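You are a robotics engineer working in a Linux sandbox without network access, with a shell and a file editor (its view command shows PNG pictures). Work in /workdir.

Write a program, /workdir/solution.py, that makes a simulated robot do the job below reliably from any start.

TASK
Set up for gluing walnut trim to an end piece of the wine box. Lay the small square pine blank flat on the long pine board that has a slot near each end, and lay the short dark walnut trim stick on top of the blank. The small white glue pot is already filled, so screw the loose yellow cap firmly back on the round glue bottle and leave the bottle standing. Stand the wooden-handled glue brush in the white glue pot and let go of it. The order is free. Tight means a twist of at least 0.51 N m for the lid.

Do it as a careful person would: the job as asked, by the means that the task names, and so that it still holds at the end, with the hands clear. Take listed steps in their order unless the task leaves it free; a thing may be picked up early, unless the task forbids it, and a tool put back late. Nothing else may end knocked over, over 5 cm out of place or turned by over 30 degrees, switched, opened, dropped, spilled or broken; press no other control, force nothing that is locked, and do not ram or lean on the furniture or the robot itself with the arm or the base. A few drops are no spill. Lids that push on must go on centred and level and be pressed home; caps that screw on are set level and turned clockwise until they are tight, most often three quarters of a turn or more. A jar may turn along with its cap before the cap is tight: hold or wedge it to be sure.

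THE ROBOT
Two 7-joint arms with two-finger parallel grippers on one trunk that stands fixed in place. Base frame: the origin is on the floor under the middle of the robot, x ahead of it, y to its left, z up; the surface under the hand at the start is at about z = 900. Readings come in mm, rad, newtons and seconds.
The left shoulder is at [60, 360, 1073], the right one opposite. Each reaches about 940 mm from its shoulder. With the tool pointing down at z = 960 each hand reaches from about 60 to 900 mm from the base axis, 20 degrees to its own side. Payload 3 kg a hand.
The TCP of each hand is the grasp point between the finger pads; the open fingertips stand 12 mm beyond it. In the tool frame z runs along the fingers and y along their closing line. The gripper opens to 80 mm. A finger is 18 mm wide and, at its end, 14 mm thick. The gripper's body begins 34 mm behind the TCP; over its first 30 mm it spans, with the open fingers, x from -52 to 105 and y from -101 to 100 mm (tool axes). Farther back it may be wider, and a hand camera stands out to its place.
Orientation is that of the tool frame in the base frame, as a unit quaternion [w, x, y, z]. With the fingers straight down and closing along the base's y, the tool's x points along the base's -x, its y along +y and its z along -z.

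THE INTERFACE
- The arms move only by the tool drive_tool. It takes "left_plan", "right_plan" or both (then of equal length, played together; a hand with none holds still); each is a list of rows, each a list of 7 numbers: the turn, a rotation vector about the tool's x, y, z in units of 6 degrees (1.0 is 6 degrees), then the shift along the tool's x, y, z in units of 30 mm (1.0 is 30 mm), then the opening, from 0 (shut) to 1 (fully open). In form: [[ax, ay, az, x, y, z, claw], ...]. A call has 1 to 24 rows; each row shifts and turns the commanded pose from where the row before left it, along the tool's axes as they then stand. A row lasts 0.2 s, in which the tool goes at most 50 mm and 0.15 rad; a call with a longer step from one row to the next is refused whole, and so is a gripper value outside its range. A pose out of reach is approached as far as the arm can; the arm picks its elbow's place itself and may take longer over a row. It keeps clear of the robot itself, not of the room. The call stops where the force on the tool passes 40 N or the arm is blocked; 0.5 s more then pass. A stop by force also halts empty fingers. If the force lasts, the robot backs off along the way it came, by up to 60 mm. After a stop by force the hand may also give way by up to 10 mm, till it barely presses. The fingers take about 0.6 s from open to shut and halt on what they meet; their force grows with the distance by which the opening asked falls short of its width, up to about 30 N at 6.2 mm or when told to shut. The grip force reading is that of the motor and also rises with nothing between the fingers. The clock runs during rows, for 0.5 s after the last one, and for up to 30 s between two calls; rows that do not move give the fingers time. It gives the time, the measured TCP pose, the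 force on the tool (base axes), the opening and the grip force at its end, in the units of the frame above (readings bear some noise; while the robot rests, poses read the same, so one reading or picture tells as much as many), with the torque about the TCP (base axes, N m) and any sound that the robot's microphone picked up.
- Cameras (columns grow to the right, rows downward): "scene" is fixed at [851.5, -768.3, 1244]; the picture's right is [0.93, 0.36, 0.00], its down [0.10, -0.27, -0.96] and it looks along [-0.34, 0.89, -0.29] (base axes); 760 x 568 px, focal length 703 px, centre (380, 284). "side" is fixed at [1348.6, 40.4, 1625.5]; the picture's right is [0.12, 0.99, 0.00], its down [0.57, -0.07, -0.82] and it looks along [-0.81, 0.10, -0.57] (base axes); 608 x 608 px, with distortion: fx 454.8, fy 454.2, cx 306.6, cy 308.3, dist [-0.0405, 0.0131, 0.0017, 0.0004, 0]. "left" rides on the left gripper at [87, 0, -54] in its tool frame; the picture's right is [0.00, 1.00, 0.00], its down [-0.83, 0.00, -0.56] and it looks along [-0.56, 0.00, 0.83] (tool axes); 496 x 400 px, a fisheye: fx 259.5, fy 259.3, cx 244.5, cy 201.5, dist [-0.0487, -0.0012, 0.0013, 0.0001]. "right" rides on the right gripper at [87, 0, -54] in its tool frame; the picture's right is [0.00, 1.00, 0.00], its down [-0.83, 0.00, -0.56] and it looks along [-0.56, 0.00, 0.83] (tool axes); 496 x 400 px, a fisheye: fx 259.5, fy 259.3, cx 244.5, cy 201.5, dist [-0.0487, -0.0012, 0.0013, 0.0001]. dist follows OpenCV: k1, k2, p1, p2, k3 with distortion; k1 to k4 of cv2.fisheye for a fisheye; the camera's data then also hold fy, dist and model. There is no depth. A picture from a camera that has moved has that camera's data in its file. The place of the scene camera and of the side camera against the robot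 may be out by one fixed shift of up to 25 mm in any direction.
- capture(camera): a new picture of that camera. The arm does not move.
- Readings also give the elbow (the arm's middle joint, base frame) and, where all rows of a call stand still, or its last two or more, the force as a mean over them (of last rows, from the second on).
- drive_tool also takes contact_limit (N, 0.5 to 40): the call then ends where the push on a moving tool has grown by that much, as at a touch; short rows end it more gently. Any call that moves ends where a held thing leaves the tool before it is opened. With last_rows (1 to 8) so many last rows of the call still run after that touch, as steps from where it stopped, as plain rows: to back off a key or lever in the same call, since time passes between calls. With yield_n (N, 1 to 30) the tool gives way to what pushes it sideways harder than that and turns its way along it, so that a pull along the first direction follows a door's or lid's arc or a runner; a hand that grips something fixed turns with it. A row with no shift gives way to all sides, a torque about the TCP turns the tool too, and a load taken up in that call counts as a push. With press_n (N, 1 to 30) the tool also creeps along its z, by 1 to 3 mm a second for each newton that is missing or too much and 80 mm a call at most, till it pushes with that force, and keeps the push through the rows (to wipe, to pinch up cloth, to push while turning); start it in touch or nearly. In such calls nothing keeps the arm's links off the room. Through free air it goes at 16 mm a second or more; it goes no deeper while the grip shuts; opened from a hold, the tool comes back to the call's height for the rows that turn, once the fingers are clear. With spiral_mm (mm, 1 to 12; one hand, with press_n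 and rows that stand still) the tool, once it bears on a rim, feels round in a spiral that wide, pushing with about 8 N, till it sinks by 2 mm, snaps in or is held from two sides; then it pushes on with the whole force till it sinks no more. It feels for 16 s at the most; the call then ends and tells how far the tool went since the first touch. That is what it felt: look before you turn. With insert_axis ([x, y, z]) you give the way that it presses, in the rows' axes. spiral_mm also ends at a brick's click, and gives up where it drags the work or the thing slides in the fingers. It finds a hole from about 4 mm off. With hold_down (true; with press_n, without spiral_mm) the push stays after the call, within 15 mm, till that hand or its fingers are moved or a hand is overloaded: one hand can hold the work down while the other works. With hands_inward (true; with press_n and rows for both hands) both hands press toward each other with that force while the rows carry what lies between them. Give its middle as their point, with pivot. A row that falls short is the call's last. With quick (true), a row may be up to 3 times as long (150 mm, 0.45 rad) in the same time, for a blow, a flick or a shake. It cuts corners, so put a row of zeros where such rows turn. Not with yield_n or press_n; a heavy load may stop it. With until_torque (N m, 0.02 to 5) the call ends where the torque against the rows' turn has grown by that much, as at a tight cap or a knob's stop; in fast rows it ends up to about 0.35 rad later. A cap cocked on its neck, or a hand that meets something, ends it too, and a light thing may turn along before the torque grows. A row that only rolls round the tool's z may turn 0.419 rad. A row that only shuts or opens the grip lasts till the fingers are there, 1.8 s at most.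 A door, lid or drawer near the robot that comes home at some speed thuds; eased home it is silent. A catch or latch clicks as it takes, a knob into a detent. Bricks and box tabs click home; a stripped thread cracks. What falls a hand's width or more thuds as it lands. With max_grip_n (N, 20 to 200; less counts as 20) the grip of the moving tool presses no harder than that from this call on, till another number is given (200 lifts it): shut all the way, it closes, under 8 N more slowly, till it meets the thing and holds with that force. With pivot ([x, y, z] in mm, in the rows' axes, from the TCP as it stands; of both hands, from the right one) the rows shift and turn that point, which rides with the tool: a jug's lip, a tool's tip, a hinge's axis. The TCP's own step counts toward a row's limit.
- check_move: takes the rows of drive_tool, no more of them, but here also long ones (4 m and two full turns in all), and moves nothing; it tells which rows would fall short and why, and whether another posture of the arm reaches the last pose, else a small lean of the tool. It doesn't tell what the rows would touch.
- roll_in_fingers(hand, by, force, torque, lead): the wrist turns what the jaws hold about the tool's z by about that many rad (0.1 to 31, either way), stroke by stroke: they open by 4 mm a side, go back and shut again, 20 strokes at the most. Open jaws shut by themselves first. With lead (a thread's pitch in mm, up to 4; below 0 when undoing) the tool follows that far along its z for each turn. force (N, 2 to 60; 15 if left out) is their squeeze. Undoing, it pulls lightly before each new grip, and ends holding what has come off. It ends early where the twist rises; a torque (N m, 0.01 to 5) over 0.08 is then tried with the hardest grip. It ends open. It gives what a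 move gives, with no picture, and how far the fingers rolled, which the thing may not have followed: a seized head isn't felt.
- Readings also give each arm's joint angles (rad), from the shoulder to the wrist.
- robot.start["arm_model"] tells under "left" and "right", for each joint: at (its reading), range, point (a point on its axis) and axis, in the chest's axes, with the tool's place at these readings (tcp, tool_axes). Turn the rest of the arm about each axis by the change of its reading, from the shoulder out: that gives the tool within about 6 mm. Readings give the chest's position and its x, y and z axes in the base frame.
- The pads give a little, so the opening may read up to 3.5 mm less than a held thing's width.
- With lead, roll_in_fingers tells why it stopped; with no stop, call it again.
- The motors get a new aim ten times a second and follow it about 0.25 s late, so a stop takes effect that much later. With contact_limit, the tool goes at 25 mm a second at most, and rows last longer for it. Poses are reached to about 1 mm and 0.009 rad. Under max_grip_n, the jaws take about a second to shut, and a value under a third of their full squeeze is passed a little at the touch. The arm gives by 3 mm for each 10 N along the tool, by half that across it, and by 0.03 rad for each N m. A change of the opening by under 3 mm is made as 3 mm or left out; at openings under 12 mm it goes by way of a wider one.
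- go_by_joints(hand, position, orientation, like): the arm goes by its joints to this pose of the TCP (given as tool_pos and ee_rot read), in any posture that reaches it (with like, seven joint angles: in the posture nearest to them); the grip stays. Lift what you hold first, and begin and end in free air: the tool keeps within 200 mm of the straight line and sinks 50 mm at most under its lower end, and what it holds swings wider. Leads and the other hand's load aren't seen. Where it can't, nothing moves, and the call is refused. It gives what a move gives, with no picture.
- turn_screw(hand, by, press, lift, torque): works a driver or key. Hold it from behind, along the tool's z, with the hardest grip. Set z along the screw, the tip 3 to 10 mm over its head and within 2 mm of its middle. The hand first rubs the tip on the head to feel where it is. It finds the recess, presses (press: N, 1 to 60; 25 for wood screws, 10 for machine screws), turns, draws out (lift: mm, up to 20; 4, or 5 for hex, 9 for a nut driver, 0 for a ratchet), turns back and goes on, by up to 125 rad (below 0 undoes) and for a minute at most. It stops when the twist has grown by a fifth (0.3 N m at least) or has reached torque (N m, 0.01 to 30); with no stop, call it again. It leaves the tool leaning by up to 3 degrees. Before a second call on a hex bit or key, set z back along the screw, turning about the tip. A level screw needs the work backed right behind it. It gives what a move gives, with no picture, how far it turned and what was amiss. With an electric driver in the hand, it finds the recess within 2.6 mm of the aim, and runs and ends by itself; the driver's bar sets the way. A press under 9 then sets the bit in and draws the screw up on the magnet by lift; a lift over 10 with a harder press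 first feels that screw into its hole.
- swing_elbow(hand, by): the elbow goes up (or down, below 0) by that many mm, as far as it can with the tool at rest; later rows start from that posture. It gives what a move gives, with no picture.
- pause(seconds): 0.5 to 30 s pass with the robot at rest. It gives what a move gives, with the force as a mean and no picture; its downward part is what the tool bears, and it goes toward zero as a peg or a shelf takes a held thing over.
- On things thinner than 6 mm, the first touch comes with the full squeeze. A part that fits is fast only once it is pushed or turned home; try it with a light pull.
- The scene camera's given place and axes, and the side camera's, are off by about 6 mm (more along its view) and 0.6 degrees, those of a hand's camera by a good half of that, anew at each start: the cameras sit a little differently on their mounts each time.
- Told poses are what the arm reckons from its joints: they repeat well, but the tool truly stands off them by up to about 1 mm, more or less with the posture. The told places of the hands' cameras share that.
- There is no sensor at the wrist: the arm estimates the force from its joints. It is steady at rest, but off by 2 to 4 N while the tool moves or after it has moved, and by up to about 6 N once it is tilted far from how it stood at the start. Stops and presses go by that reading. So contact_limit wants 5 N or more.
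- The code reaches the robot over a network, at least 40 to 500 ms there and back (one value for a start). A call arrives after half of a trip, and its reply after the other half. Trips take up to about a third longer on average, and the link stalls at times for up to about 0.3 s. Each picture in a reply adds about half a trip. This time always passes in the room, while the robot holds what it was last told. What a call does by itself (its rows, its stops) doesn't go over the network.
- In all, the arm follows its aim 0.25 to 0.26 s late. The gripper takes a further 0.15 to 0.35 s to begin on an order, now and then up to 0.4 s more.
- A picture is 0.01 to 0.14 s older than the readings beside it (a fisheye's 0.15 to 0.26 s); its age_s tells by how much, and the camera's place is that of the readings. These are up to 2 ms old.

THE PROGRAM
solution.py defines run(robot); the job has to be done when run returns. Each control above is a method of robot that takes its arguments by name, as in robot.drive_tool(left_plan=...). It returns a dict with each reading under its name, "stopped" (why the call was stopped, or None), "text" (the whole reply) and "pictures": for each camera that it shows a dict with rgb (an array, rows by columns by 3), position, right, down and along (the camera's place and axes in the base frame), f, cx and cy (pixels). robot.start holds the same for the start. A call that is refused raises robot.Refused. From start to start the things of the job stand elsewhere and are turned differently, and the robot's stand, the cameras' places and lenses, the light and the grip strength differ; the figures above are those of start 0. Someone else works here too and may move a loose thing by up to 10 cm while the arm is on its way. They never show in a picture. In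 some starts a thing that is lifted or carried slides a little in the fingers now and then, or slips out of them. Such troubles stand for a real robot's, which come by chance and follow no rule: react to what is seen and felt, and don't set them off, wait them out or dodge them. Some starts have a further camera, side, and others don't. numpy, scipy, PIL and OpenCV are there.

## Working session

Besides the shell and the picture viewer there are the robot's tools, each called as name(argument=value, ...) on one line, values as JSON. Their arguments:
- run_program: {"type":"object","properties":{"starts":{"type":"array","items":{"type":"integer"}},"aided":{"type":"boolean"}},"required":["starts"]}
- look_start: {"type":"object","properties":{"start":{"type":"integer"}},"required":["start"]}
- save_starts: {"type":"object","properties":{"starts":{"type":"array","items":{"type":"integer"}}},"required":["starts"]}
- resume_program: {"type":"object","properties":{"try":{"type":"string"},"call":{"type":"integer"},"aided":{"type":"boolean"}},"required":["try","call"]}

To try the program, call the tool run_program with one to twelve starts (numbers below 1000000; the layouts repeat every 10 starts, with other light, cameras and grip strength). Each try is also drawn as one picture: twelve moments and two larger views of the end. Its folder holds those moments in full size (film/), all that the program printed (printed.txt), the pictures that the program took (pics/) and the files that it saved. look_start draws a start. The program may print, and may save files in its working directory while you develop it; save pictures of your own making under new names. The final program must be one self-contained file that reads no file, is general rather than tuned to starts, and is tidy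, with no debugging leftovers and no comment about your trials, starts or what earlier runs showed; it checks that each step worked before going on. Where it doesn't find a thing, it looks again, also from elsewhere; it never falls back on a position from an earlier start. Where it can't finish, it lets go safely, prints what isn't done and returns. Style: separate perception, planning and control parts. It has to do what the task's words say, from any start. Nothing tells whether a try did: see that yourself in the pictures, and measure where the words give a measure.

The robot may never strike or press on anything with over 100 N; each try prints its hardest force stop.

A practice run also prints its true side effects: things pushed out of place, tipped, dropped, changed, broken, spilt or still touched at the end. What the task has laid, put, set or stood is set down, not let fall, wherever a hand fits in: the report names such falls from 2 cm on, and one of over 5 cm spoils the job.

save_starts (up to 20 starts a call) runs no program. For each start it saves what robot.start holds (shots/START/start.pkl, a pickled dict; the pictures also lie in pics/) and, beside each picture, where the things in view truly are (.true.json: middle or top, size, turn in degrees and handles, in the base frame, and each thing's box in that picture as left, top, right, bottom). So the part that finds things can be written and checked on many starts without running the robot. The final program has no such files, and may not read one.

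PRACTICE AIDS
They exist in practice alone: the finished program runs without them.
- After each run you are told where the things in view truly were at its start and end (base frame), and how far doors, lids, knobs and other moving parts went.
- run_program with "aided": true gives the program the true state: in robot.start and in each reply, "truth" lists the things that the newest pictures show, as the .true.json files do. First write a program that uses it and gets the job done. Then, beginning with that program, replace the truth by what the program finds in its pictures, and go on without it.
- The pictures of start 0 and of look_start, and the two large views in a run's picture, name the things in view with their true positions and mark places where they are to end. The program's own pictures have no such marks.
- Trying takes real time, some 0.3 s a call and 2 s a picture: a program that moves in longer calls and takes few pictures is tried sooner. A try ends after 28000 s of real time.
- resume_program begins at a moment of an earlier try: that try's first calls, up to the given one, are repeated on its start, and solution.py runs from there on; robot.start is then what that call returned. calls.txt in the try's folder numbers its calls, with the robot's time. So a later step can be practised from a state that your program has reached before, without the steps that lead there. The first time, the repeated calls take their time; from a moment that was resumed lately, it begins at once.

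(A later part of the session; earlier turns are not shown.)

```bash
        pose = self.rig.pose(plan.hand)
        via, end = (Pose(at_height(plan[name].p, pose.p[2]), plan[name].R) for name in ("via", "end"))
        if self.rig.drive(plan.hand, pose.line_to(via, 9, 3) + via.line_to(end, 9, 3) + [end] * 2, press_n=7):
            raise Trouble("the blank does not slide")
        self.things["blank"] = goal
        self.rig.move(plan.hand, self.rig.pose(plan.hand).raised(25), SLOW, 12)
        self.rig.jaws(plan.hand, 80)
        self.go(plan, "away")
        self.watch(plan.hand, "blank")
        self.withdraw(plan.hand)

    def edge_place(self):
        """The place at the bench's edge that the blank is best dragged to, to be laid from there."""
        found = []
        for taking in itertools.islice(self.feasible(self.ways.edge_takings()), 60):
            hand, place, side, roll = taking.draft.args
            with self.space.supposing(blank=place):
                laying = self.best(self.ways.blank_layings([hand], [side], [roll]))
            dragging = laying and self.best(self.ways.blank_drags(place))
            if dragging:
                found.append((taking.cost + laying.cost + dragging.cost, place))
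            if len(found) == 8:
                break
        return min(found, key=lambda entry: entry[0])[1] if found else None

    def lay_blank(self):
        blank, board = self.things["blank"], self.things["board"]
        if blank.foot[2] > BENCH + 2:
            self.drag(Thing("blank", board.top, blank.yaw + wrap(board.yaw - blank.yaw, 90)))
            return self.inspect("board", "blank")
        if not self.best(self.ways.blank_layings()):
            self.make_room(self.edge_place, ("trim", "cap", "brush", "bottle"))
            self.drag(self.edge_place())
        plan = self.approach(self.feasible(self.ways.blank_layings()), "blank", measure=False)
        self.rig.jaws(plan.hand, plan.stops["grip"].opening)
        self.go(plan, "front", pace=STEADY, within=1.5)
        self.go(plan, "grip", pace=4, within=1.0)
        self.grip(plan.hand, "blank", WIDTHS["blank"])
        self.go(plan, "lift", "tipping", "tipped", pace=STEADY)
        self.go(plan, "via", "over", pace=CAREFUL)
        self.watch(plan.hand, roughly=("board",), load=plan.stops["over"].load)
        self.rig.move(plan.hand, plan["set"].raised(10), STEADY)
        self.go(plan, "set", pace=3, within=1.5)
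        self.release(plan.hand, 45)
        self.rig.jaws(plan.hand, 80)
        self.things["blank"] = Thing("blank", board.top, blank.yaw)
        self.go(plan, "steep", pace=8, within=1.5)
        self.go(plan, "low", "out", pace=3, within=1.5)
        self.go(plan, "away", pace=STEADY)
        self.withdraw(plan.hand)
        self.inspect("board", "blank")

    def lay_trim(self):
        self.make_room(lambda: self.best(self.ways.trim_layings()), ("trim", "bottle"))
        self.transfer("trim", self.feasible(self.ways.trim_layings()))
        self.inspect("blank", "trim")

    def stand_brush(self):
        self.make_room(lambda: self.best(self.ways.brush_standings()), ("brush", "bottle"))
        plan = self.take("brush", self.feasible(self.ways.brush_standings()))
        self.go(plan, "lift", "turning", "turned", "tipped", "near", pace=CAREFUL)
        self.watch(plan.hand, roughly=("pot",), load=plan.stops["near"].load)
        self.go(plan, "over", pace=STEADY, within=1.0)
        if not self.rig.touch_down(plan.hand, plan["set"]):
            raise Trouble("the brush does not reach the pot's floor")
        self.release(plan.hand, plan.stops["away"].opening)
        self.things["brush"] = Thing("upright brush", self.things["pot"].foot + UP * POT_FLOOR)
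        self.go(plan, "away", pace=8)
        self.withdraw(plan.hand)
        self.check_brush()

    def check_brush(self):
        pot = self.things["pot"]
        if sum(handle_shows(view, pot) for view in self.views_round(pot.top)) < 2:
            self.things["brush"] = Thing("brush", pot.foot)
            self.inspect("brush", "pot")

    def let_go(self):
        """Puts back what is still carried, the way it came, and takes the hands clear."""
        for hand in sorted(HANDS, key=lambda hand: self.rig.pose(hand).R[2, 2]):
            name = self.held.get(hand)
            if name and self.rig.jaws(hand, 0, 4) < 4:
                self.things[name] = replace(self.things[name], foot=at_height(self.rig.pose(hand).p, BENCH))
            elif name:
                for pose in self.trails[hand][::-1]:
                    self.rig.move(hand, pose, STEADY, 2.5)
            if name or self.rig.claws[hand] == 0:
                self.release(hand, min(80, self.rig.width(hand) + 14))
            self.withdraw(hand)
        self.things.pop("holder", None)

    def lies_on(self, name, base, along, across):
        offset = self.things[base].frame.local(self.things[name].foot) - UP * SIZES[base][2]
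        return bool((np.abs(offset) < [along, across, 2]).all())

    def steps(self):
        """(what it does, the things that it needs, whether it is done, the step)"""
        return [("screwing the cap tight", ("bottle", "cap"), lambda: self.twist >= TIGHT, self.cap_bottle),
                ("putting the bottle back", ("bottle",), lambda: self.bottle_home is None, self.return_bottle),
                ("laying the blank on the board", ("blank", "board"), lambda: self.lies_on("blank", "board", 20, 10), self.lay_blank),
                ("laying the trim on the blank", ("trim", "blank"), lambda: self.lies_on("trim", "blank", 15, 15), self.lay_trim),
                ("standing the brush in the pot", ("brush", "pot"), lambda: self.things["brush"].name != "brush", self.stand_brush)]

    def work(self):
        self.survey()
        for what, names, done, step in self.steps():
            for _ in range(ATTEMPTS):
                if done():
                    break
                try:
                    step()
                except Trouble as trouble:
                    print(f"While {what}: {trouble}.")
                    self.let_go()
                    for name in names:
                        if name in self.things and self.things[name].name in OUTLINES:
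                            self.inspect(name)


def run(robot):
    job = Job(robot)
    try:
        job.work()
    except Trouble as trouble:
        print(f"Stopped: {trouble}.")
        job.let_go()
    for what, _, done, _ in job.steps():
        if not done():
            print(f"Not done: {what}.")
E
python3 - <<'E'
from ed import *
between('p8_worker.py','            def exit_by(','            near = tuple(','')
sub('p2_bench.py','''        return (np.asarray(points) - self.front.p) @ self.front.R[:, 0]
''','''        return (np.asarray(points) - self.front.p) @ self.front.R[:, 0]

    def whole(self, cell):
        top = self.grid.points(BENCH)[self.bare]
        return Grid.between(top.min(0) - 40, top.max(0) + 40, cell)
''')
sub('p6_ways.py','''    def looks(self, point, yaw, distance):
        """Ways to look at a point, best towards `yaw`."""
        return [Plan(hand, partial(dict, eye=Stop(eye_over(point, yaw + swing, tilt, distance))),
                     abs(swing) / 40 + abs(tilt - 22) / 25)
                for hand in HANDS for swing in range(-150, 181, 30) for tilt in (22, 8, 38)]
''','''    @staticmethod
    def surveys(hand, eye, yaw):
        return [Plan(hand, partial(dict, eye=Stop(eye_over(eye, yaw + swing, tilt))), abs(swing) / 60 + tilt / 30)
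                for swing in range(-135, 181, 45) for tilt in (0, 15)]

    @staticmethod
    def looks(point, yaw):
        """Ways to look at a point from free air, best towards `yaw`."""
        return [Plan(hand, partial(dict, eye=Stop(eye_over(point, yaw + swing, tilt, 330 / np.cos(np.radians(tilt))))),
                     abs(swing) / 40 + abs(tilt - 22) / 25)
                for hand in HANDS for swing in range(-150, 181, 30) for tilt in (22, 8, 36)]

    def dips(self, hand, point, yaw):
        """Ways to bring the hand low over a point for a picture."""
        poses = {(swing, height): Pose.down(point + UP * height, yaw + swing) for swing in range(-60, 61, 30) for height in (100, 170)}
        return [Plan(hand, partial(dict, entry=self.entry(hand, pose), low=Stop(pose)), abs(swing) / 60 + height / 100)
                for (swing, height), pose in poses.items()]
''')
E
cat > dbg.py <<'E'
import pickle as _pk, time as _tm, traceback as _tb
_NAMES=dict(blank='square pine blank',board='slotted pine board',trim='short walnut trim',bottle='round glue bottle',cap='lid',brush='glue brush',pot='glue pot')
_run=run
def run(robot):
    np.set_printoptions(precision=1,suppress=True,linewidth=170)
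    log=open('log.txt','w'); truth={}; pics=[]; S={}; t0=_tm.time()
    def L(*a): print(f"{S['job'].rig.readings['t']:6.1f}" if 'job' in S else '',*a,file=log,flush=True)
    def wrapm(cls,name,before=None,after=None):
        f=getattr(cls,name)
        def g(self,*a,**k):
            if before: before(self,*a,**k)
            try: r=f(self,*a,**k)
            except Trouble as e:
                if not getattr(e,'told',0): e.told=1; L('!! TROUBLE in',name,e)
                raise
            if after: after(self,r,*a,**k)
            return r
        setattr(cls,name,g)
    def called(rig,r,c,**a):
        S['n']=S.get('n',0)+1
        for x in r.get('truth') or []:
            for k,v in _NAMES.items():
                if x['name']==v and 'centre' in x:
                    o=truth.get(k)
                    if o and (np.linalg.norm(np.subtract(o['centre'],x['centre']))>1.5 or abs(o['tilt']-x['tilt'])>0): L('   truth',k,x['centre'],x['yaw'],x['tilt'])
                    truth[k]=x
        if c=='capture':
            j=S['job']; pics.append((a['camera'],r['pictures'][a['camera']],rig.width(a['camera']),dict(truth),rig.readings['t'],{k:(t.name,t.foot,t.yaw) for k,t in j.things.items() if k in THINGS}))
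        if r.get('stopped'): L('   stopped:',r['stopped'][:150])
        if 'hear' in r['text'] or 'sound' in r['text'].lower(): L('   text:',r['text'][-200:].replace('\n',' '))
    wrapm(Rig,'call',after=called)
    def st(rig,h): return f"p={rig.pose(h).p} w={rig.width(h)} F={rig.readings[h+'_ft_force']}"
    def err(j,k):
        t=j.things[k]; s=f"{k} {t.foot} {t.yaw:.0f} s{t.score:.2f}"
        if k in truth: s+=f" err {(t.foot-truth[k]['centre'])[:2]} {wrap(t.yaw-truth[k]['yaw'],180) if k not in ROUND else 0:.0f}"
        return s
    def d(p): return 'NONE' if p is None else f"{p.hand} c{p.cost:.1f} "+getattr(getattr(p.draft,'func',None),'__name__','')+' '+' '.join(str((a.yaw,a.lean,a.opening,a.along)) if isinstance(a,Grip) else f'{a:.0f}' if isinstance(a,(int,float)) else '' for a in p.draft.args[1:])
    wrapm(Job,'__init__',after=lambda j,r,*a:S.update(job=j))
    def surveyed(j,r):
        S['survey']=len(pics); L('survey',len(pics),'views, real',round(_tm.time()-t0),'call',S['n'],j.space.bench.front.p,[m.p for m in j.rig.mounts.values()])
        for k in j.things: L('  ',err(j,k))
    wrapm(Job,'survey',after=surveyed)
    for n in ('cap_bottle','return_bottle','lay_blank','lay_trim','stand_brush','let_go','transfer','drag','inspect','sweep','check_brush','seat_cap','screw'):
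        if hasattr(Job,n): wrapm(Job,n,before=lambda j,*a,n=n,**k:L('==',n,[x for x in a if isinstance(x,str)],'call',S['n'],'pic',len(pics),'real',round(_tm.time()-t0)))
    wrapm(Job,'inspect',after=lambda j,r,*a,**k:[L('  ',err(j,n)) for n in a])
    wrapm(Job,'begin',after=lambda j,r,*a,**k:(r is None or len(r.stops)>2) and L('  begin',d(r)))
    wrapm(Job,'onward',after=lambda j,r,p,a:r is None and L('  onward fails',a,d(p),j.rig.posture(p.hand).round(2),p.postures[a].round(2)))
    wrapm(Job,'travel',after=lambda j,r,h,g:r or L('  no route',h))
    wrapm(Job,'watch',after=lambda j,r,h,e=None,*a,**k:L('  watch pic',len(pics)-1,err(j,e) if e else ''))
    wrapm(Job,'go',after=lambda j,r,p,*n,**k:len(p.stops)>3 and L('  at',n[-1],st(j.rig,p.hand)))
    wrapm(Job,'grip',after=lambda j,r,h,n,w:L('  grip',n,j.rig.width(h),j.rig.readings[h+'_grasp_force']))
    wrapm(Rig,'press',after=lambda g,r,h,*a,**k:L('  press',k,st(g,h)))
    wrapm(Rig,'borne',after=lambda g,r,h:L('  borne',r,g.pose(h).p[2]))
    wrapm(Rig,'twist',after=lambda g,r,h,*a:L('  twist %.2f'%r,'yaw %.0f'%bearing(g.pose(h).R[:,0]),st(g,h)))
    try: _run(robot)
    except Exception: L(_tb.format_exc()); print(_tb.format_exc()[-700:])
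    j=S['job']; b=j.space.bench
    L('end real',round(_tm.time()-t0),'twist',j.twist)
    _pk.dump(dict(start={k:v for k,v in robot.start.items() if k!='pictures'},pics=pics,n=S.get('survey'),mounts={h:(m.p,m.R) for h,m in j.rig.mounts.items()},
        bench=b and (b.front.p,b.front.R,b.grid.origin,b.grid.cell,b.grid.shape,b.bare,b.heights)),open('state.pkl','wb'))
E
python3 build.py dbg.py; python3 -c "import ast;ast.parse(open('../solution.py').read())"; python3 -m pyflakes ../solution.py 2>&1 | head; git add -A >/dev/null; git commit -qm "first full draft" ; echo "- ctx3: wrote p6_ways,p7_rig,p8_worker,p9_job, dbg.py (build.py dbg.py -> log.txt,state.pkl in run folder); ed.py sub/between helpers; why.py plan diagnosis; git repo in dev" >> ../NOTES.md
```

```text
python3.13: No module named pyflakesbash: git: command not found
bash: git: command not found
```

run_program(starts=[20,23], aided=true)

```text
start 20: the program ran to its end; ended at 755 s after 467 calls; force stops 1, the hardest at 50 N; side effects: none; picture: runs/012_start20/film.png
truly, at the start (base frame, mm): square pine blank middle [559.0, -42.0, 909.0], turned -20.0 degrees; pine board face top [781.0, -35.0, 918.0], turned 57.0 degrees; short walnut trim middle [670.0, -288.0, 905.0], turned 34.0 degrees; round glue bottle middle [518.0, 108.0, 984.0], turned -6.0 degrees; glue brush middle [499.0, 424.0, 905.0], turned 88.0 degrees; glue pot top [748.0, 516.0, 904.0], turned 82.0 degrees; lid middle [650.0, 238.0, 910.0], turned -90.0 degrees; sanding block middle [810.0, 403.0, 915.0], turned 0.0 degrees; glue pot middle [748.0, 516.0, 920.0], turned 82.0 degrees; slotted pine board middle [781.0, -35.0, 909.0], turned 57.0 degrees; beech joining wafer middle [777.0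, -276.0, 906.0], turned -87.0 degrees; sanding disc middle [953.0, 540.0, 1025.0], turned to 0.0 degrees (shut 0.0, open 360.0)
truly, at the end (base frame, mm): square pine blank middle [559.0, -42.0, 909.0], turned -20.0 degrees; pine board face top [781.0, -35.0, 918.0], turned 57.0 degrees; short walnut trim middle [670.0, -288.0, 905.0], turned 34.0 degrees; round glue bottle middle [525.0, 102.0, 984.0], turned -30.0 degrees; glue brush middle [499.0, 424.0, 905.0], turned 88.0 degrees; glue pot top [748.0, 516.0, 904.0], turned 82.0 degrees; lid middle [525.0, 102.0, 1061.0], turned -37.0 degrees; slotted pine board middle [781.0, -35.0, 909.0], turned 57.0 degrees
truly, parts that move: sanding disc turns from 0 (shut) to 360 (open) degrees: 0 at the start, 0 to 0 on the way, 0 at the end; sliding box lid slides from 0 (shut) to 330 (open) mm: 0 at the start, 0 to 0 on the way, 0 at the end; sander switch turns from -22 (shut) to 22 (open) degrees: -22 at the start, -22 to -22 on the way, -22 at the end
While screwing the cap tight: the right hand was stopped: stopped in row 6 (right hand): the force on the tool passed its limit at 50 N (the readings are from after the stop) (hand on the other arm); the commanded pose is now the measured one.
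Stopped: the right arm finds no way to its rest.
Not done: laying the blank on the board.
Not done: laying the trim on the blank.
Not done: standing the brush in the pot.

start 23: the program ran to its end; ended at 869 s after 548 calls; force stops 1, the hardest at 53 N; side effects: none; picture: runs/012_start23/film.png
truly, at the start (base frame, mm): square pine blank middle [600.0, -40.0, 909.0], turned 2.0 degrees; pine board face top [791.0, 84.0, 918.0], turned -85.0 degrees; short walnut trim middle [604.0, -165.0, 905.0], turned 72.0 degrees; round glue bottle middle [566.0, 95.0, 984.0], turned -54.0 degrees; glue brush middle [707.0, 435.0, 905.0], turned -10.0 degrees; glue pot top [836.0, 331.0, 904.0], turned 149.0 degrees; beech joining wafer middle [827.0, -214.0, 906.0], turned -87.0 degrees; beech joining wafer middle [855.0, -214.0, 906.0], turned -92.0 degrees; beech joining wafer middle [827.0, -276.0, 906.0], turned -94.0 degrees; shallow steel tray middle [855.0, -245.0, 907.0], turned -90.0 degrees; beech joining wafer middle [883.0, -214.0, 906.0], turned -86.0 degrees; beech joining wafer middle [855.0, -276.0, 906.0], turned -85.0 degrees; beech joining wafer middle [883.0, -276.0, 906.0], turned -93.0 degrees; slotted pine board middle [791.0, 84.0, 909.0], turned -85.0 degrees
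truly, at the end (base frame, mm): square pine blank middle [600.0, -40.0, 909.0], turned 2.0 degrees; pine board face top [791.0, 84.0, 918.0], turned -85.0 degrees; short walnut trim middle [604.0, -165.0, 905.0], turned 72.0 degrees; round glue bottle middle [559.0, 79.0, 984.0], turned -78.0 degrees; glue brush middle [707.0, 435.0, 905.0], turned -10.0 degrees; glue pot top [836.0, 331.0, 904.0], turned 149.0 degrees; lid middle [559.0, 79.0, 1061.0], turned -24.0 degrees; slotted pine board middle [791.0, 84.0, 909.0], turned -85.0 degrees
truly, parts that move: sliding box lid slides from 0 (shut) to 330 (open) mm: 0 at the start, 0 to 0 on the way, 0 at the end; sanding disc turns from 0 (shut) to 360 (open) degrees: 0 at the start, 0 to 0 on the way, 0 at the end; sander switch turns from -22 (shut) to 22 (open) degrees: -22 at the start, -22 to -22 on the way, -22 at the end
While screwing the cap tight: the cap is not on the neck.
Stopped: the right hand was stopped: stopped in row 7 (left hand): the force on the tool passed its limit at 53 N (the readings are from after the stop) (hand on the other arm); the commanded pose is now the measured one.
Not done: screwing the cap tight.
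Not done: laying the blank on the board.
Not done: laying the trim on the blank.
Not done: standing the brush in the pot.
```

```bash
cd /workdir/runs; cat 012_start20/log.txt | cut -c1-190; echo; grep -n "" 012_start23/log.txt | sed -n 9,200p | cut -c1-170 | grep -v "truth" | head -70
```

```text
 288.7 survey 31 views, real 215 call 152 [471.9   0.  900. ] [array([-0.7,  1.7, -2. ]), array([-1.4,  0.5,  3.1])]
 288.7    board [781.5 -34.7 900. ] 57 s1.00 err [0.5 0.3] -0
 288.7    bottle [519.  108.1 900. ] 0 s1.00 err [1.  0.1] 0
 288.7    pot [748.5 515.8 900. ] 0 s0.82 err [ 0.5 -0.2] 0
 288.7    cap [651.  238.3 900. ] 0 s1.00 err [1.  0.3] 0
 288.7    brush [499.9 425.3 900. ] 88 s1.00 err [0.9 1.3] -0
 288.7    trim [ 670.9 -287.6  900. ] 34 s1.00 err [0.9 0.4] 0
 288.7    blank [559.6 -41.7 900. ] 160 s1.00 err [0.6 0.3] -0
 288.7 == cap_bottle [] call 152 pic 31 real 215
 322.8   begin right c0.3 holding 0 78
 324.1   watch pic 31 
 326.3   at hover p=[ 456.1  108.5 1089.5] w=79.9 F=[0.5, -1.5, -3.7]
 327.5   watch pic 32 bottle [519.1 107.8 900. ] 0 s1.00 err [ 1.1 -0.2] 0
 330.6   at front p=[471.6 107.2 977.8] w=79.9 F=[-0.7, -0.4, -2.3]
 333.1   at grip p=[515.2 107.3 978. ] w=79.9 F=[-1.0, -2.3, -2.1]
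 335.0   grip bottle 57.1 32.9
 341.1   begin left c0.2 capping (0, 0, 60, 0) 0
 342.4   watch pic 33 
 345.0   at hover p=[696.2 238.9 991.6] w=79.9 F=[1.3, -1.3, -0.5]
 346.3   watch pic 34 cap [650.7 239.  900. ] 0 s1.00 err [0.7 1. ] 0
 350.7   at above p=[651.2 239.2 947.9] w=59.8 F=[0.5, -0.5, 0.8]
 353.8   at grip p=[650.5 239.6 917.7] w=59.8 F=[1.5, -0.4, 0.2]
 355.7   grip cap 38.8 33.3
 358.5    truth cap [649.0, 240.0, 1117.0] -102.0 0
 360.9    truth cap [568.0, 108.0, 1114.0] -103.0 0
 360.9   at near p=[ 568.3  108.3 1121.5] w=38.4 F=[2.9, 0.2, -0.6]
 362.2   watch pic 35 bottle [519.1 108.4 900. ] 0 s1.00 err [1.1 0.4] 0
 362.2 == seat_cap [] call 178 pic 36 real 266
 364.5    truth cap [519.0, 108.0, 1089.0] -102.0 0
 365.4   at over p=[ 519.   108.5 1095.4] w=38.4 F=[1.3, -0.9, -0.3]
 366.6    truth cap [518.0, 108.0, 1079.0] -103.0 0
 370.0    truth cap [519.0, 108.0, 1065.0] -102.0 0
 370.0   press {} p=[ 519.1  108.  1071.7] w=38.4 F=[-2.3, -0.1, 9.8]
 370.0 == screw [] call 183 pic 36 real 276
 381.4   twist -0.27 yaw -180 p=[ 519.8  107.8 1070.5] w=50.3 F=[0.7, -0.5, -1.5]
 400.1   twist -0.10 yaw 84 p=[ 519.1  106.8 1069.5] w=38.4 F=[-2.9, -2.5, 7.7]
 409.4   twist 0.01 yaw 70 p=[ 519.   107.  1069.4] w=38.4 F=[-2.1, -1.8, 7.7]
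 423.8   twist -0.26 yaw 180 p=[ 519.1  107.8 1070.8] w=50.3 F=[1.5, -0.6, -1.8]
 434.4   twist -0.11 yaw 176 p=[ 519.3  107.7 1070.9] w=38.8 F=[-0.4, 1.0, 6.4]
 447.7   twist -0.12 yaw 80 p=[ 518.6  106.8 1069.8] w=38.8 F=[-1.4, -0.6, 9.4]
 456.7   twist -0.04 yaw 70 p=[ 518.2  106.8 1069.6] w=38.8 F=[-1.2, -0.5, 9.3]
 470.9   twist -0.29 yaw 180 p=[ 518.8  108.2 1070.7] w=49.6 F=[0.2, -0.7, -0.9]
 475.2    stopped: stopped in row 9 (left hand): the torque grew by the amount asked; the commanded pose is now the measured one
 482.9   twist -0.25 yaw 149 p=[ 519.1  107.4 1070.3] w=38.8 F=[1.3, 0.0, 0.6]
 484.3    stopped: stopped in row 3 (left hand): the torque grew by the amount asked; the commanded pose is now the measured one
 492.1   twist -0.50 yaw 143 p=[ 519.2  107.1 1070.2] w=38.8 F=[2.8, 0.4, 0.5]
 493.3    stopped: stopped in row 3 (left hand): the torque grew by the amount asked; the commanded pose is now the measured one
 501.0   twist -0.43 yaw 141 p=[ 519.4  106.9 1070.1] w=38.8 F=[1.2, -0.6, -1.6]
 502.3    stopped: stopped in row 3 (left hand): the torque grew by the amount asked; the commanded pose is now the measured one
 509.9   twist -0.65 yaw 137 p=[ 519.6  106.4 1070. ] w=38.8 F=[1.2, 0.3, -1.1]
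 511.2    stopped: stopped in row 3 (left hand): the torque grew by the amount asked; the commanded pose is now the measured one
 518.8   twist -0.34 yaw 135 p=[ 519.8  105.9 1069.9] w=38.8 F=[1.7, -0.7, -0.9]
 520.1    stopped: stopped in row 3 (left hand): the torque grew by the amount asked; the commanded pose is now the measured one
 527.7   twist -0.43 yaw 132 p=[ 520.1  105.5 1070.1] w=38.8 F=[0.6, -2.5, -1.4]
 529.0    stopped: stopped in row 3 (left hand): the torque grew by the amount asked; the commanded pose is now the measured one
 536.6   twist -0.53 yaw 129 p=[ 520.7  105.  1069.9] w=38.8 F=[2.2, -1.9, -3.0]
 537.9    stopped: stopped in row 3 (left hand): the torque grew by the amount asked; the commanded pose is now the measured one
 545.7   twist -0.47 yaw 126 p=[ 521.2  104.2 1070. ] w=38.8 F=[1.4, -1.2, -2.5]
 546.9    stopped: stopped in row 3 (left hand): the torque grew by the amount asked; the commanded pose is now the measured one
 554.6   twist -0.38 yaw 124 p=[ 521.3  103.4 1069.9] w=38.8 F=[0.5, 0.1, -1.9]
 555.8    stopped: stopped in row 2 (left hand): the torque grew by the amount asked; the commanded pose is now the measured one
 563.6   twist -0.58 yaw 121 p=[ 521.7  102.8 1069.9] w=38.8 F=[0.4, -0.5, -1.2]
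 564.9    stopped: stopped in row 3 (left hand): the torque grew by the amount asked; the commanded pose is now the measured one
 572.5   twist -0.35 yaw 119 p=[ 521.9  102.2 1069.9] w=38.8 F=[1.5, -1.5, -1.0]
 573.7    stopped: stopped in row 3 (left hand): the torque grew by the amount asked; the commanded pose is now the measured one
 581.6   twist -0.48 yaw 116 p=[ 522.   101.5 1069.9] w=38.8 F=[2.7, -1.3, -0.8]
 582.9    stopped: stopped in row 3 (left hand): the torque grew by the amount asked; the commanded pose is now the measured one
 590.6   twist -0.32 yaw 114 p=[ 522.3  100.8 1069.8] w=38.4 F=[1.1, -0.3, -1.7]
 591.9    stopped: stopped in row 3 (left hand): the torque grew by the amount asked; the commanded pose is now the measured one
 599.6   twist -0.47 yaw 112 p=[ 522.5  100.4 1069.7] w=38.4 F=[1.1, -2.0, -0.5]
 600.8    stopped: stopped in row 3 (left hand): the torque grew by the amount asked; the commanded pose is now the measured one
 608.5   twist -0.52 yaw 110 p=[ 522.6   99.9 1069.9] w=38.4 F=[0.6, -1.8, -0.5]
 609.6    stopped: stopped in row 3 (left hand): the torque grew by the amount asked; the commanded pose is now the measured one
 617.3   twist -0.10 yaw 108 p=[ 522.6   99.5 1069.9] w=38.4 F=[2.0, -1.9, -1.3]
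 618.5    stopped: stopped in row 3 (left hand): the torque grew by the amount asked; the commanded pose is now the measured one
 626.2   twist -0.25 yaw 106 p=[ 522.8   98.7 1069.7] w=38.4 F=[0.6, 0.1, -1.2]
 627.4    stopped: stopped in row 2 (left hand): the torque grew by the amount asked; the commanded pose is now the measured one
 635.1   twist -0.22 yaw 104 p=[ 522.8   98.3 1069.7] w=38.4 F=[0.5, -0.3, -1.6]
 636.3    stopped: stopped in row 3 (left hand): the torque grew by the amount asked; the commanded pose is now the measured one
 643.9   twist -0.35 yaw 103 p=[ 522.6   97.7 1069.7] w=38.4 F=[1.1, -1.2, -0.9]
 645.1    stopped: stopped in row 3 (left hand): the torque grew by the amount asked; the commanded pose is now the measured one
 652.8   twist -0.27 yaw 100 p=[ 522.7   97.  1069.5] w=38.4 F=[1.4, -0.5, -0.3]
 654.1    stopped: stopped in row 3 (left hand): the torque grew by the amount asked; the commanded pose is now the measured one
 661.8   twist -0.30 yaw 98 p=[ 522.8   96.5 1069.4] w=38.4 F=[0.8, -0.3, -1.0]
 663.1    stopped: stopped in row 3 (left hand): the torque grew by the amount asked; the commanded pose is now the measured one
 670.8   twist -0.36 yaw 95 p=[ 522.9   95.7 1069.2] w=38.4 F=[2.9, -0.5, -0.2]
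 672.0    stopped: stopped in row 3 (left hand): the torque grew by the amount asked; the commanded pose is now the measured one
 679.6   twist -0.28 yaw 93 p=[ 523.1   95.5 1069.1] w=38.4 F=[2.0, 0.0, -1.4]
 680.8    stopped: stopped in row 2 (left hand): the torque grew by the amount asked; the commanded pose is now the measured one
 688.4   twist -0.25 yaw 92 p=[ 523.2   95.2 1069.3] w=38.8 F=[1.7, -0.3, -2.3]
 689.6    stopped: stopped in row 3 (left hand): the torque grew by the amount asked; the commanded pose is now the measured one
 697.2   twist -0.10 yaw 90 p=[ 523.3   94.8 1069.2] w=38.8 F=[0.7, -1.3, -2.1]
 698.4    stopped: stopped in row 3 (left hand): the torque grew by the amount asked; the commanded pose is now the measured one
 706.0   twist -0.22 yaw 88 p=[ 523.2   94.2 1069.2] w=38.8 F=[1.2, 0.2, -1.4]
 707.2    stopped: stopped in row 2 (left hand): the torque grew by the amount asked; the commanded pose is now the measured one
 715.0   twist -0.45 yaw 86 p=[ 523.2   93.7 1069.1] w=38.8 F=[2.9, -1.1, -2.0]
 716.2    stopped: stopped in row 3 (left hand): the torque grew by the amount asked; the commanded pose is now the measured one
 723.9   twist -0.03 yaw 84 p=[ 523.2   93.1 1069. ] w=38.8 F=[0.8, -1.3, -1.4]
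 732.5   twist 0.70 yaw 82 p=[ 523.3   92.6 1069. ] w=38.8 F=[-0.4, -0.7, 6.7]
 732.5 == let_go [] call 451 pic 36 real 629
 734.3    truth bottle [524.0, 97.0, 984.0] -30.0 1
 734.3    truth cap [523.0, 97.0, 1062.0] -37.0 1
 735.7    truth bottle [524.0, 97.0, 984.0] -30.0 0
 735.7    truth cap [523.0, 97.0, 1062.0] -37.0 0
 742.9    truth bottle [525.0, 100.0, 984.0] -31.0 0
 742.9    truth cap [525.0, 100.0, 1062.0] -37.0 0
 744.1    truth bottle [525.0, 102.0, 984.0] -30.0 0
 744.1    truth cap [525.0, 102.0, 1061.0] -37.0 0
 747.4    stopped: stopped in row 6 (right hand): the force on the tool passed its limit at 50 N (the readings are from after the stop) (hand on the other arm); the comm
 747.4 !! TROUBLE in go the right hand was stopped: stopped in row 6 (right hand): the force on the tool passed its limit at 50 N (the readings are from after the stop) (hand on the other ar
 747.4 == let_go [] call 461 pic 36 real 640
 752.4 == inspect ['bottle'] call 465 pic 36 real 642
 752.4   no route right
 752.4 !! TROUBLE in begin the right arm finds no way to its rest
 752.4 == let_go [] call 465 pic 36 real 643
 755.2 end real 645 twist 0.9866666666666666

9: 257.2 == cap_bottle [] call 129 pic 23 real 182
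10: 291.1   begin right c0.3 holding 0 78
11: 292.5   watch pic 23 
12: 294.6   at hover p=[ 501.6   93.  1089.9] w=80.1 F=[-2.3, 1.2, -0.4]
13: 295.9   watch pic 24 bottle [564.7  95.  900. ] 0 s0.97 err [-1.3  0. ] 0
14: 299.3   at front p=[517.3  94.7 978.1] w=80.1 F=[-4.2, 0.2, -0.6]
15: 301.9   at grip p=[561.4  95.3 978.5] w=80.1 F=[-5.6, -0.4, -1.7]
16: 303.8   grip bottle 57.0 29.9
17: 309.6   begin left c0.2 capping (330, 0, 60, 0) 330
18: 311.0   watch pic 25 
19: 314.3   at hover p=[737.9 275.2 992.2] w=80.1 F=[-0.5, 0.3, -1.3]
20: 315.6   watch pic 26 cap [699.6 299.5 900. ] 0 s1.00 err [-0.4 -0.5] 0
21: 319.3   at above p=[700.  299.  946.8] w=59.8 F=[-1.1, -0.1, -1.4]
22: 321.3   at grip p=[699.  298.9 916.8] w=59.8 F=[-1.6, -0.5, -0.1]
23: 323.2   grip cap 38.8 30.5
26: 329.4   at near p=[ 607.7   70.5 1123.4] w=38.8 F=[-0.5, 1.3, -1.3]
27: 330.7   watch pic 27 bottle [565.3  94.3 900. ] 0 s1.00 err [-0.7 -0.7] 0
28: 330.7 == seat_cap [] call 154 pic 28 real 236
30: 336.1   at over p=[ 565.    95.2 1095.3] w=38.8 F=[-0.6, -0.2, -0.6]
33: 340.7   press {} p=[ 565.5   94.5 1071.1] w=38.8 F=[-1.8, 1.5, 6.9]
34: 340.7 == screw [] call 161 pic 28 real 245
35: 352.1   twist -0.18 yaw 150 p=[ 565.5   94.6 1070.3] w=50.0 F=[-1.4, 1.0, -1.6]
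37: 369.1   twist 0.16 yaw 54 p=[ 565.8   94.8 1069.1] w=38.8 F=[0.8, 1.1, 6.8]
38: 378.0   twist -0.10 yaw 50 p=[ 565.8   94.8 1069.1] w=38.8 F=[-0.3, 1.2, 8.8]
39: 387.8   twist 0.01 yaw 40 p=[ 565.8   94.8 1068.9] w=38.8 F=[-0.5, 0.6, 8.3]
40: 402.5   twist -0.23 yaw 150 p=[ 565.6   94.  1070.1] w=50.0 F=[-0.4, 1.9, -1.2]
41: 421.2   twist -0.01 yaw 54 p=[ 566.1   94.1 1069.3] w=38.8 F=[-3.1, 2.6, 8.1]
42: 430.6   twist -0.08 yaw 40 p=[ 566.    94.  1069.1] w=38.8 F=[-2.5, 3.3, 8.4]
43: 445.0   twist -0.09 yaw 150 p=[ 565.5   94.5 1070.6] w=50.0 F=[-1.6, 1.7, -0.9]
44: 450.6    stopped: stopped in row 10 (left hand): the torque grew by the amount asked; the commanded pose is now the measured one
45: 458.4   twist -0.20 yaw 116 p=[ 566.    94.9 1070.3] w=38.5 F=[-0.9, 1.6, -2.0]
46: 459.8    stopped: stopped in row 3 (left hand): the torque grew by the amount asked; the commanded pose is now the measured one
47: 467.4   twist -0.35 yaw 111 p=[ 566.3   94.5 1070.2] w=38.5 F=[-0.9, 2.3, -1.5]
48: 468.6    stopped: stopped in row 3 (left hand): the torque grew by the amount asked; the commanded pose is now the measured one
49: 476.5   twist -0.44 yaw 108 p=[ 566.5   94.4 1070.4] w=38.5 F=[-1.1, 2.1, -1.8]
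50: 477.7    stopped: stopped in row 3 (left hand): the torque grew by the amount asked; the commanded pose is now the measured one
51: 485.6   twist -0.33 yaw 106 p=[ 566.6   94.  1070.3] w=38.5 F=[-0.9, 1.5, -1.4]
52: 486.8    stopped: stopped in row 3 (left hand): the torque grew by the amount asked; the commanded pose is now the measured one
53: 494.8   twist -0.25 yaw 104 p=[ 566.8   93.5 1070.2] w=38.5 F=[-1.5, 1.2, -2.0]
54: 496.0    stopped: stopped in row 3 (left hand): the torque grew by the amount asked; the commanded pose is now the measured one
55: 503.8   twist -0.36 yaw 102 p=[ 567.    93.1 1070.2] w=38.5 F=[-1.3, 2.0, -1.9]
56: 505.0    stopped: stopped in row 3 (left hand): the torque grew by the amount asked; the commanded pose is now the measured one
57: 512.8   twist -0.36 yaw 99 p=[ 567.2   92.6 1070.1] w=38.5 F=[-0.9, 2.3, -1.1]
58: 514.1    stopped: stopped in row 3 (left hand): the torque grew by the amount asked; the commanded pose is now the measured one
59: 521.8   twist -0.09 yaw 97 p=[ 567.3   92.1 1070.1] w=38.5 F=[-1.1, 1.9, -1.1]
60: 523.1    stopped: stopped in row 3 (left hand): the torque grew by the amount asked; the commanded pose is now the measured one
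61: 530.9   twist -0.06 yaw 95 p=[ 567.5   91.6 1070.2] w=38.5 F=[-0.2, 1.4, -1.5]
62: 532.0    stopped: stopped in row 2 (left hand): the torque grew by the amount asked; the commanded pose is now the measured one
63: 539.8   twist -0.34 yaw 93 p=[ 567.6   91.2 1070.2] w=38.5 F=[0.1, 1.5, -1.6]
64: 541.0    stopped: stopped in row 3 (left hand): the torque grew by the amount asked; the commanded pose is now the measured one
65: 548.8   twist 0.09 yaw 92 p=[ 567.7   90.8 1070.2] w=38.5 F=[0.2, 1.4, -1.3]
66: 549.9    stopped: stopped in row 2 (left hand): the torque grew by the amount asked; the commanded pose is now the measured one
67: 557.6   twist -0.10 yaw 91 p=[ 567.7   90.4 1070.2] w=38.5 F=[0.2, 1.8, -0.9]
68: 558.8    stopped: stopped in row 2 (left hand): the torque grew by the amount asked; the commanded pose is now the measured one
69: 566.7   twist -0.23 yaw 89 p=[ 568.    89.9 1069.9] w=38.8 F=[0.4, 1.3, -0.8]
70: 567.9    stopped: stopped in row 3 (left hand): the torque grew by the amount asked; the commanded pose is now the measured one
71: 575.6   twist -0.32 yaw 87 p=[ 568.2   89.5 1069.9] w=38.8 F=[0.5, 2.0, -1.6]
72: 576.8    stopped: stopped in row 3 (left hand): the torque grew by the amount asked; the commanded pose is now the measured one
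73: 584.6   twist -0.25 yaw 85 p=[ 568.4   88.9 1069.9] w=38.8 F=[0.1, 0.8, -0.8]
74: 585.8    stopped: stopped in row 3 (left hand): the torque grew by the amount asked; the commanded pose is now the measured one
75: 593.6   twist -0.08 yaw 83 p=[ 568.5   88.5 1069.8] w=38.8 F=[0.1, 0.7, -1.3]
76: 594.8    stopped: stopped in row 3 (left hand): the torque grew by the amount asked; the commanded pose is now the measured one
77: 602.5   twist -0.38 yaw 81 p=[ 568.6   88.  1069.5] w=38.8 F=[1.6, 0.7, -0.8]
78: 603.8    stopped: stopped in row 3 (left hand): the torque grew by the amount asked; the commanded pose is now the measured one
79: 611.6   twist -0.26 yaw 78 p=[ 569.    87.6 1069.3] w=38.8 F=[0.4, 1.2, -1.0]
80: 612.8    stopped: stopped in row 3 (left hand): the torque grew by the amount asked; the commanded pose is now the measured one
81: 620.5   twist -0.19 yaw 75 p=[ 568.9   87.1 1069. ] w=38.8 F=[-0.2, -0.2, -0.9]
82: 621.8    stopped: stopped in row 3 (left hand): the torque grew by the amount asked; the commanded pose is now the measured one
83: 629.5   twist -0.24 yaw 73 p=[ 569.    86.2 1069.1] w=38.8 F=[0.0, 1.0, -1.8]
84: 630.7    stopped: stopped in row 3 (left hand): the torque grew by the amount asked; the commanded pose is now the measured one
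```

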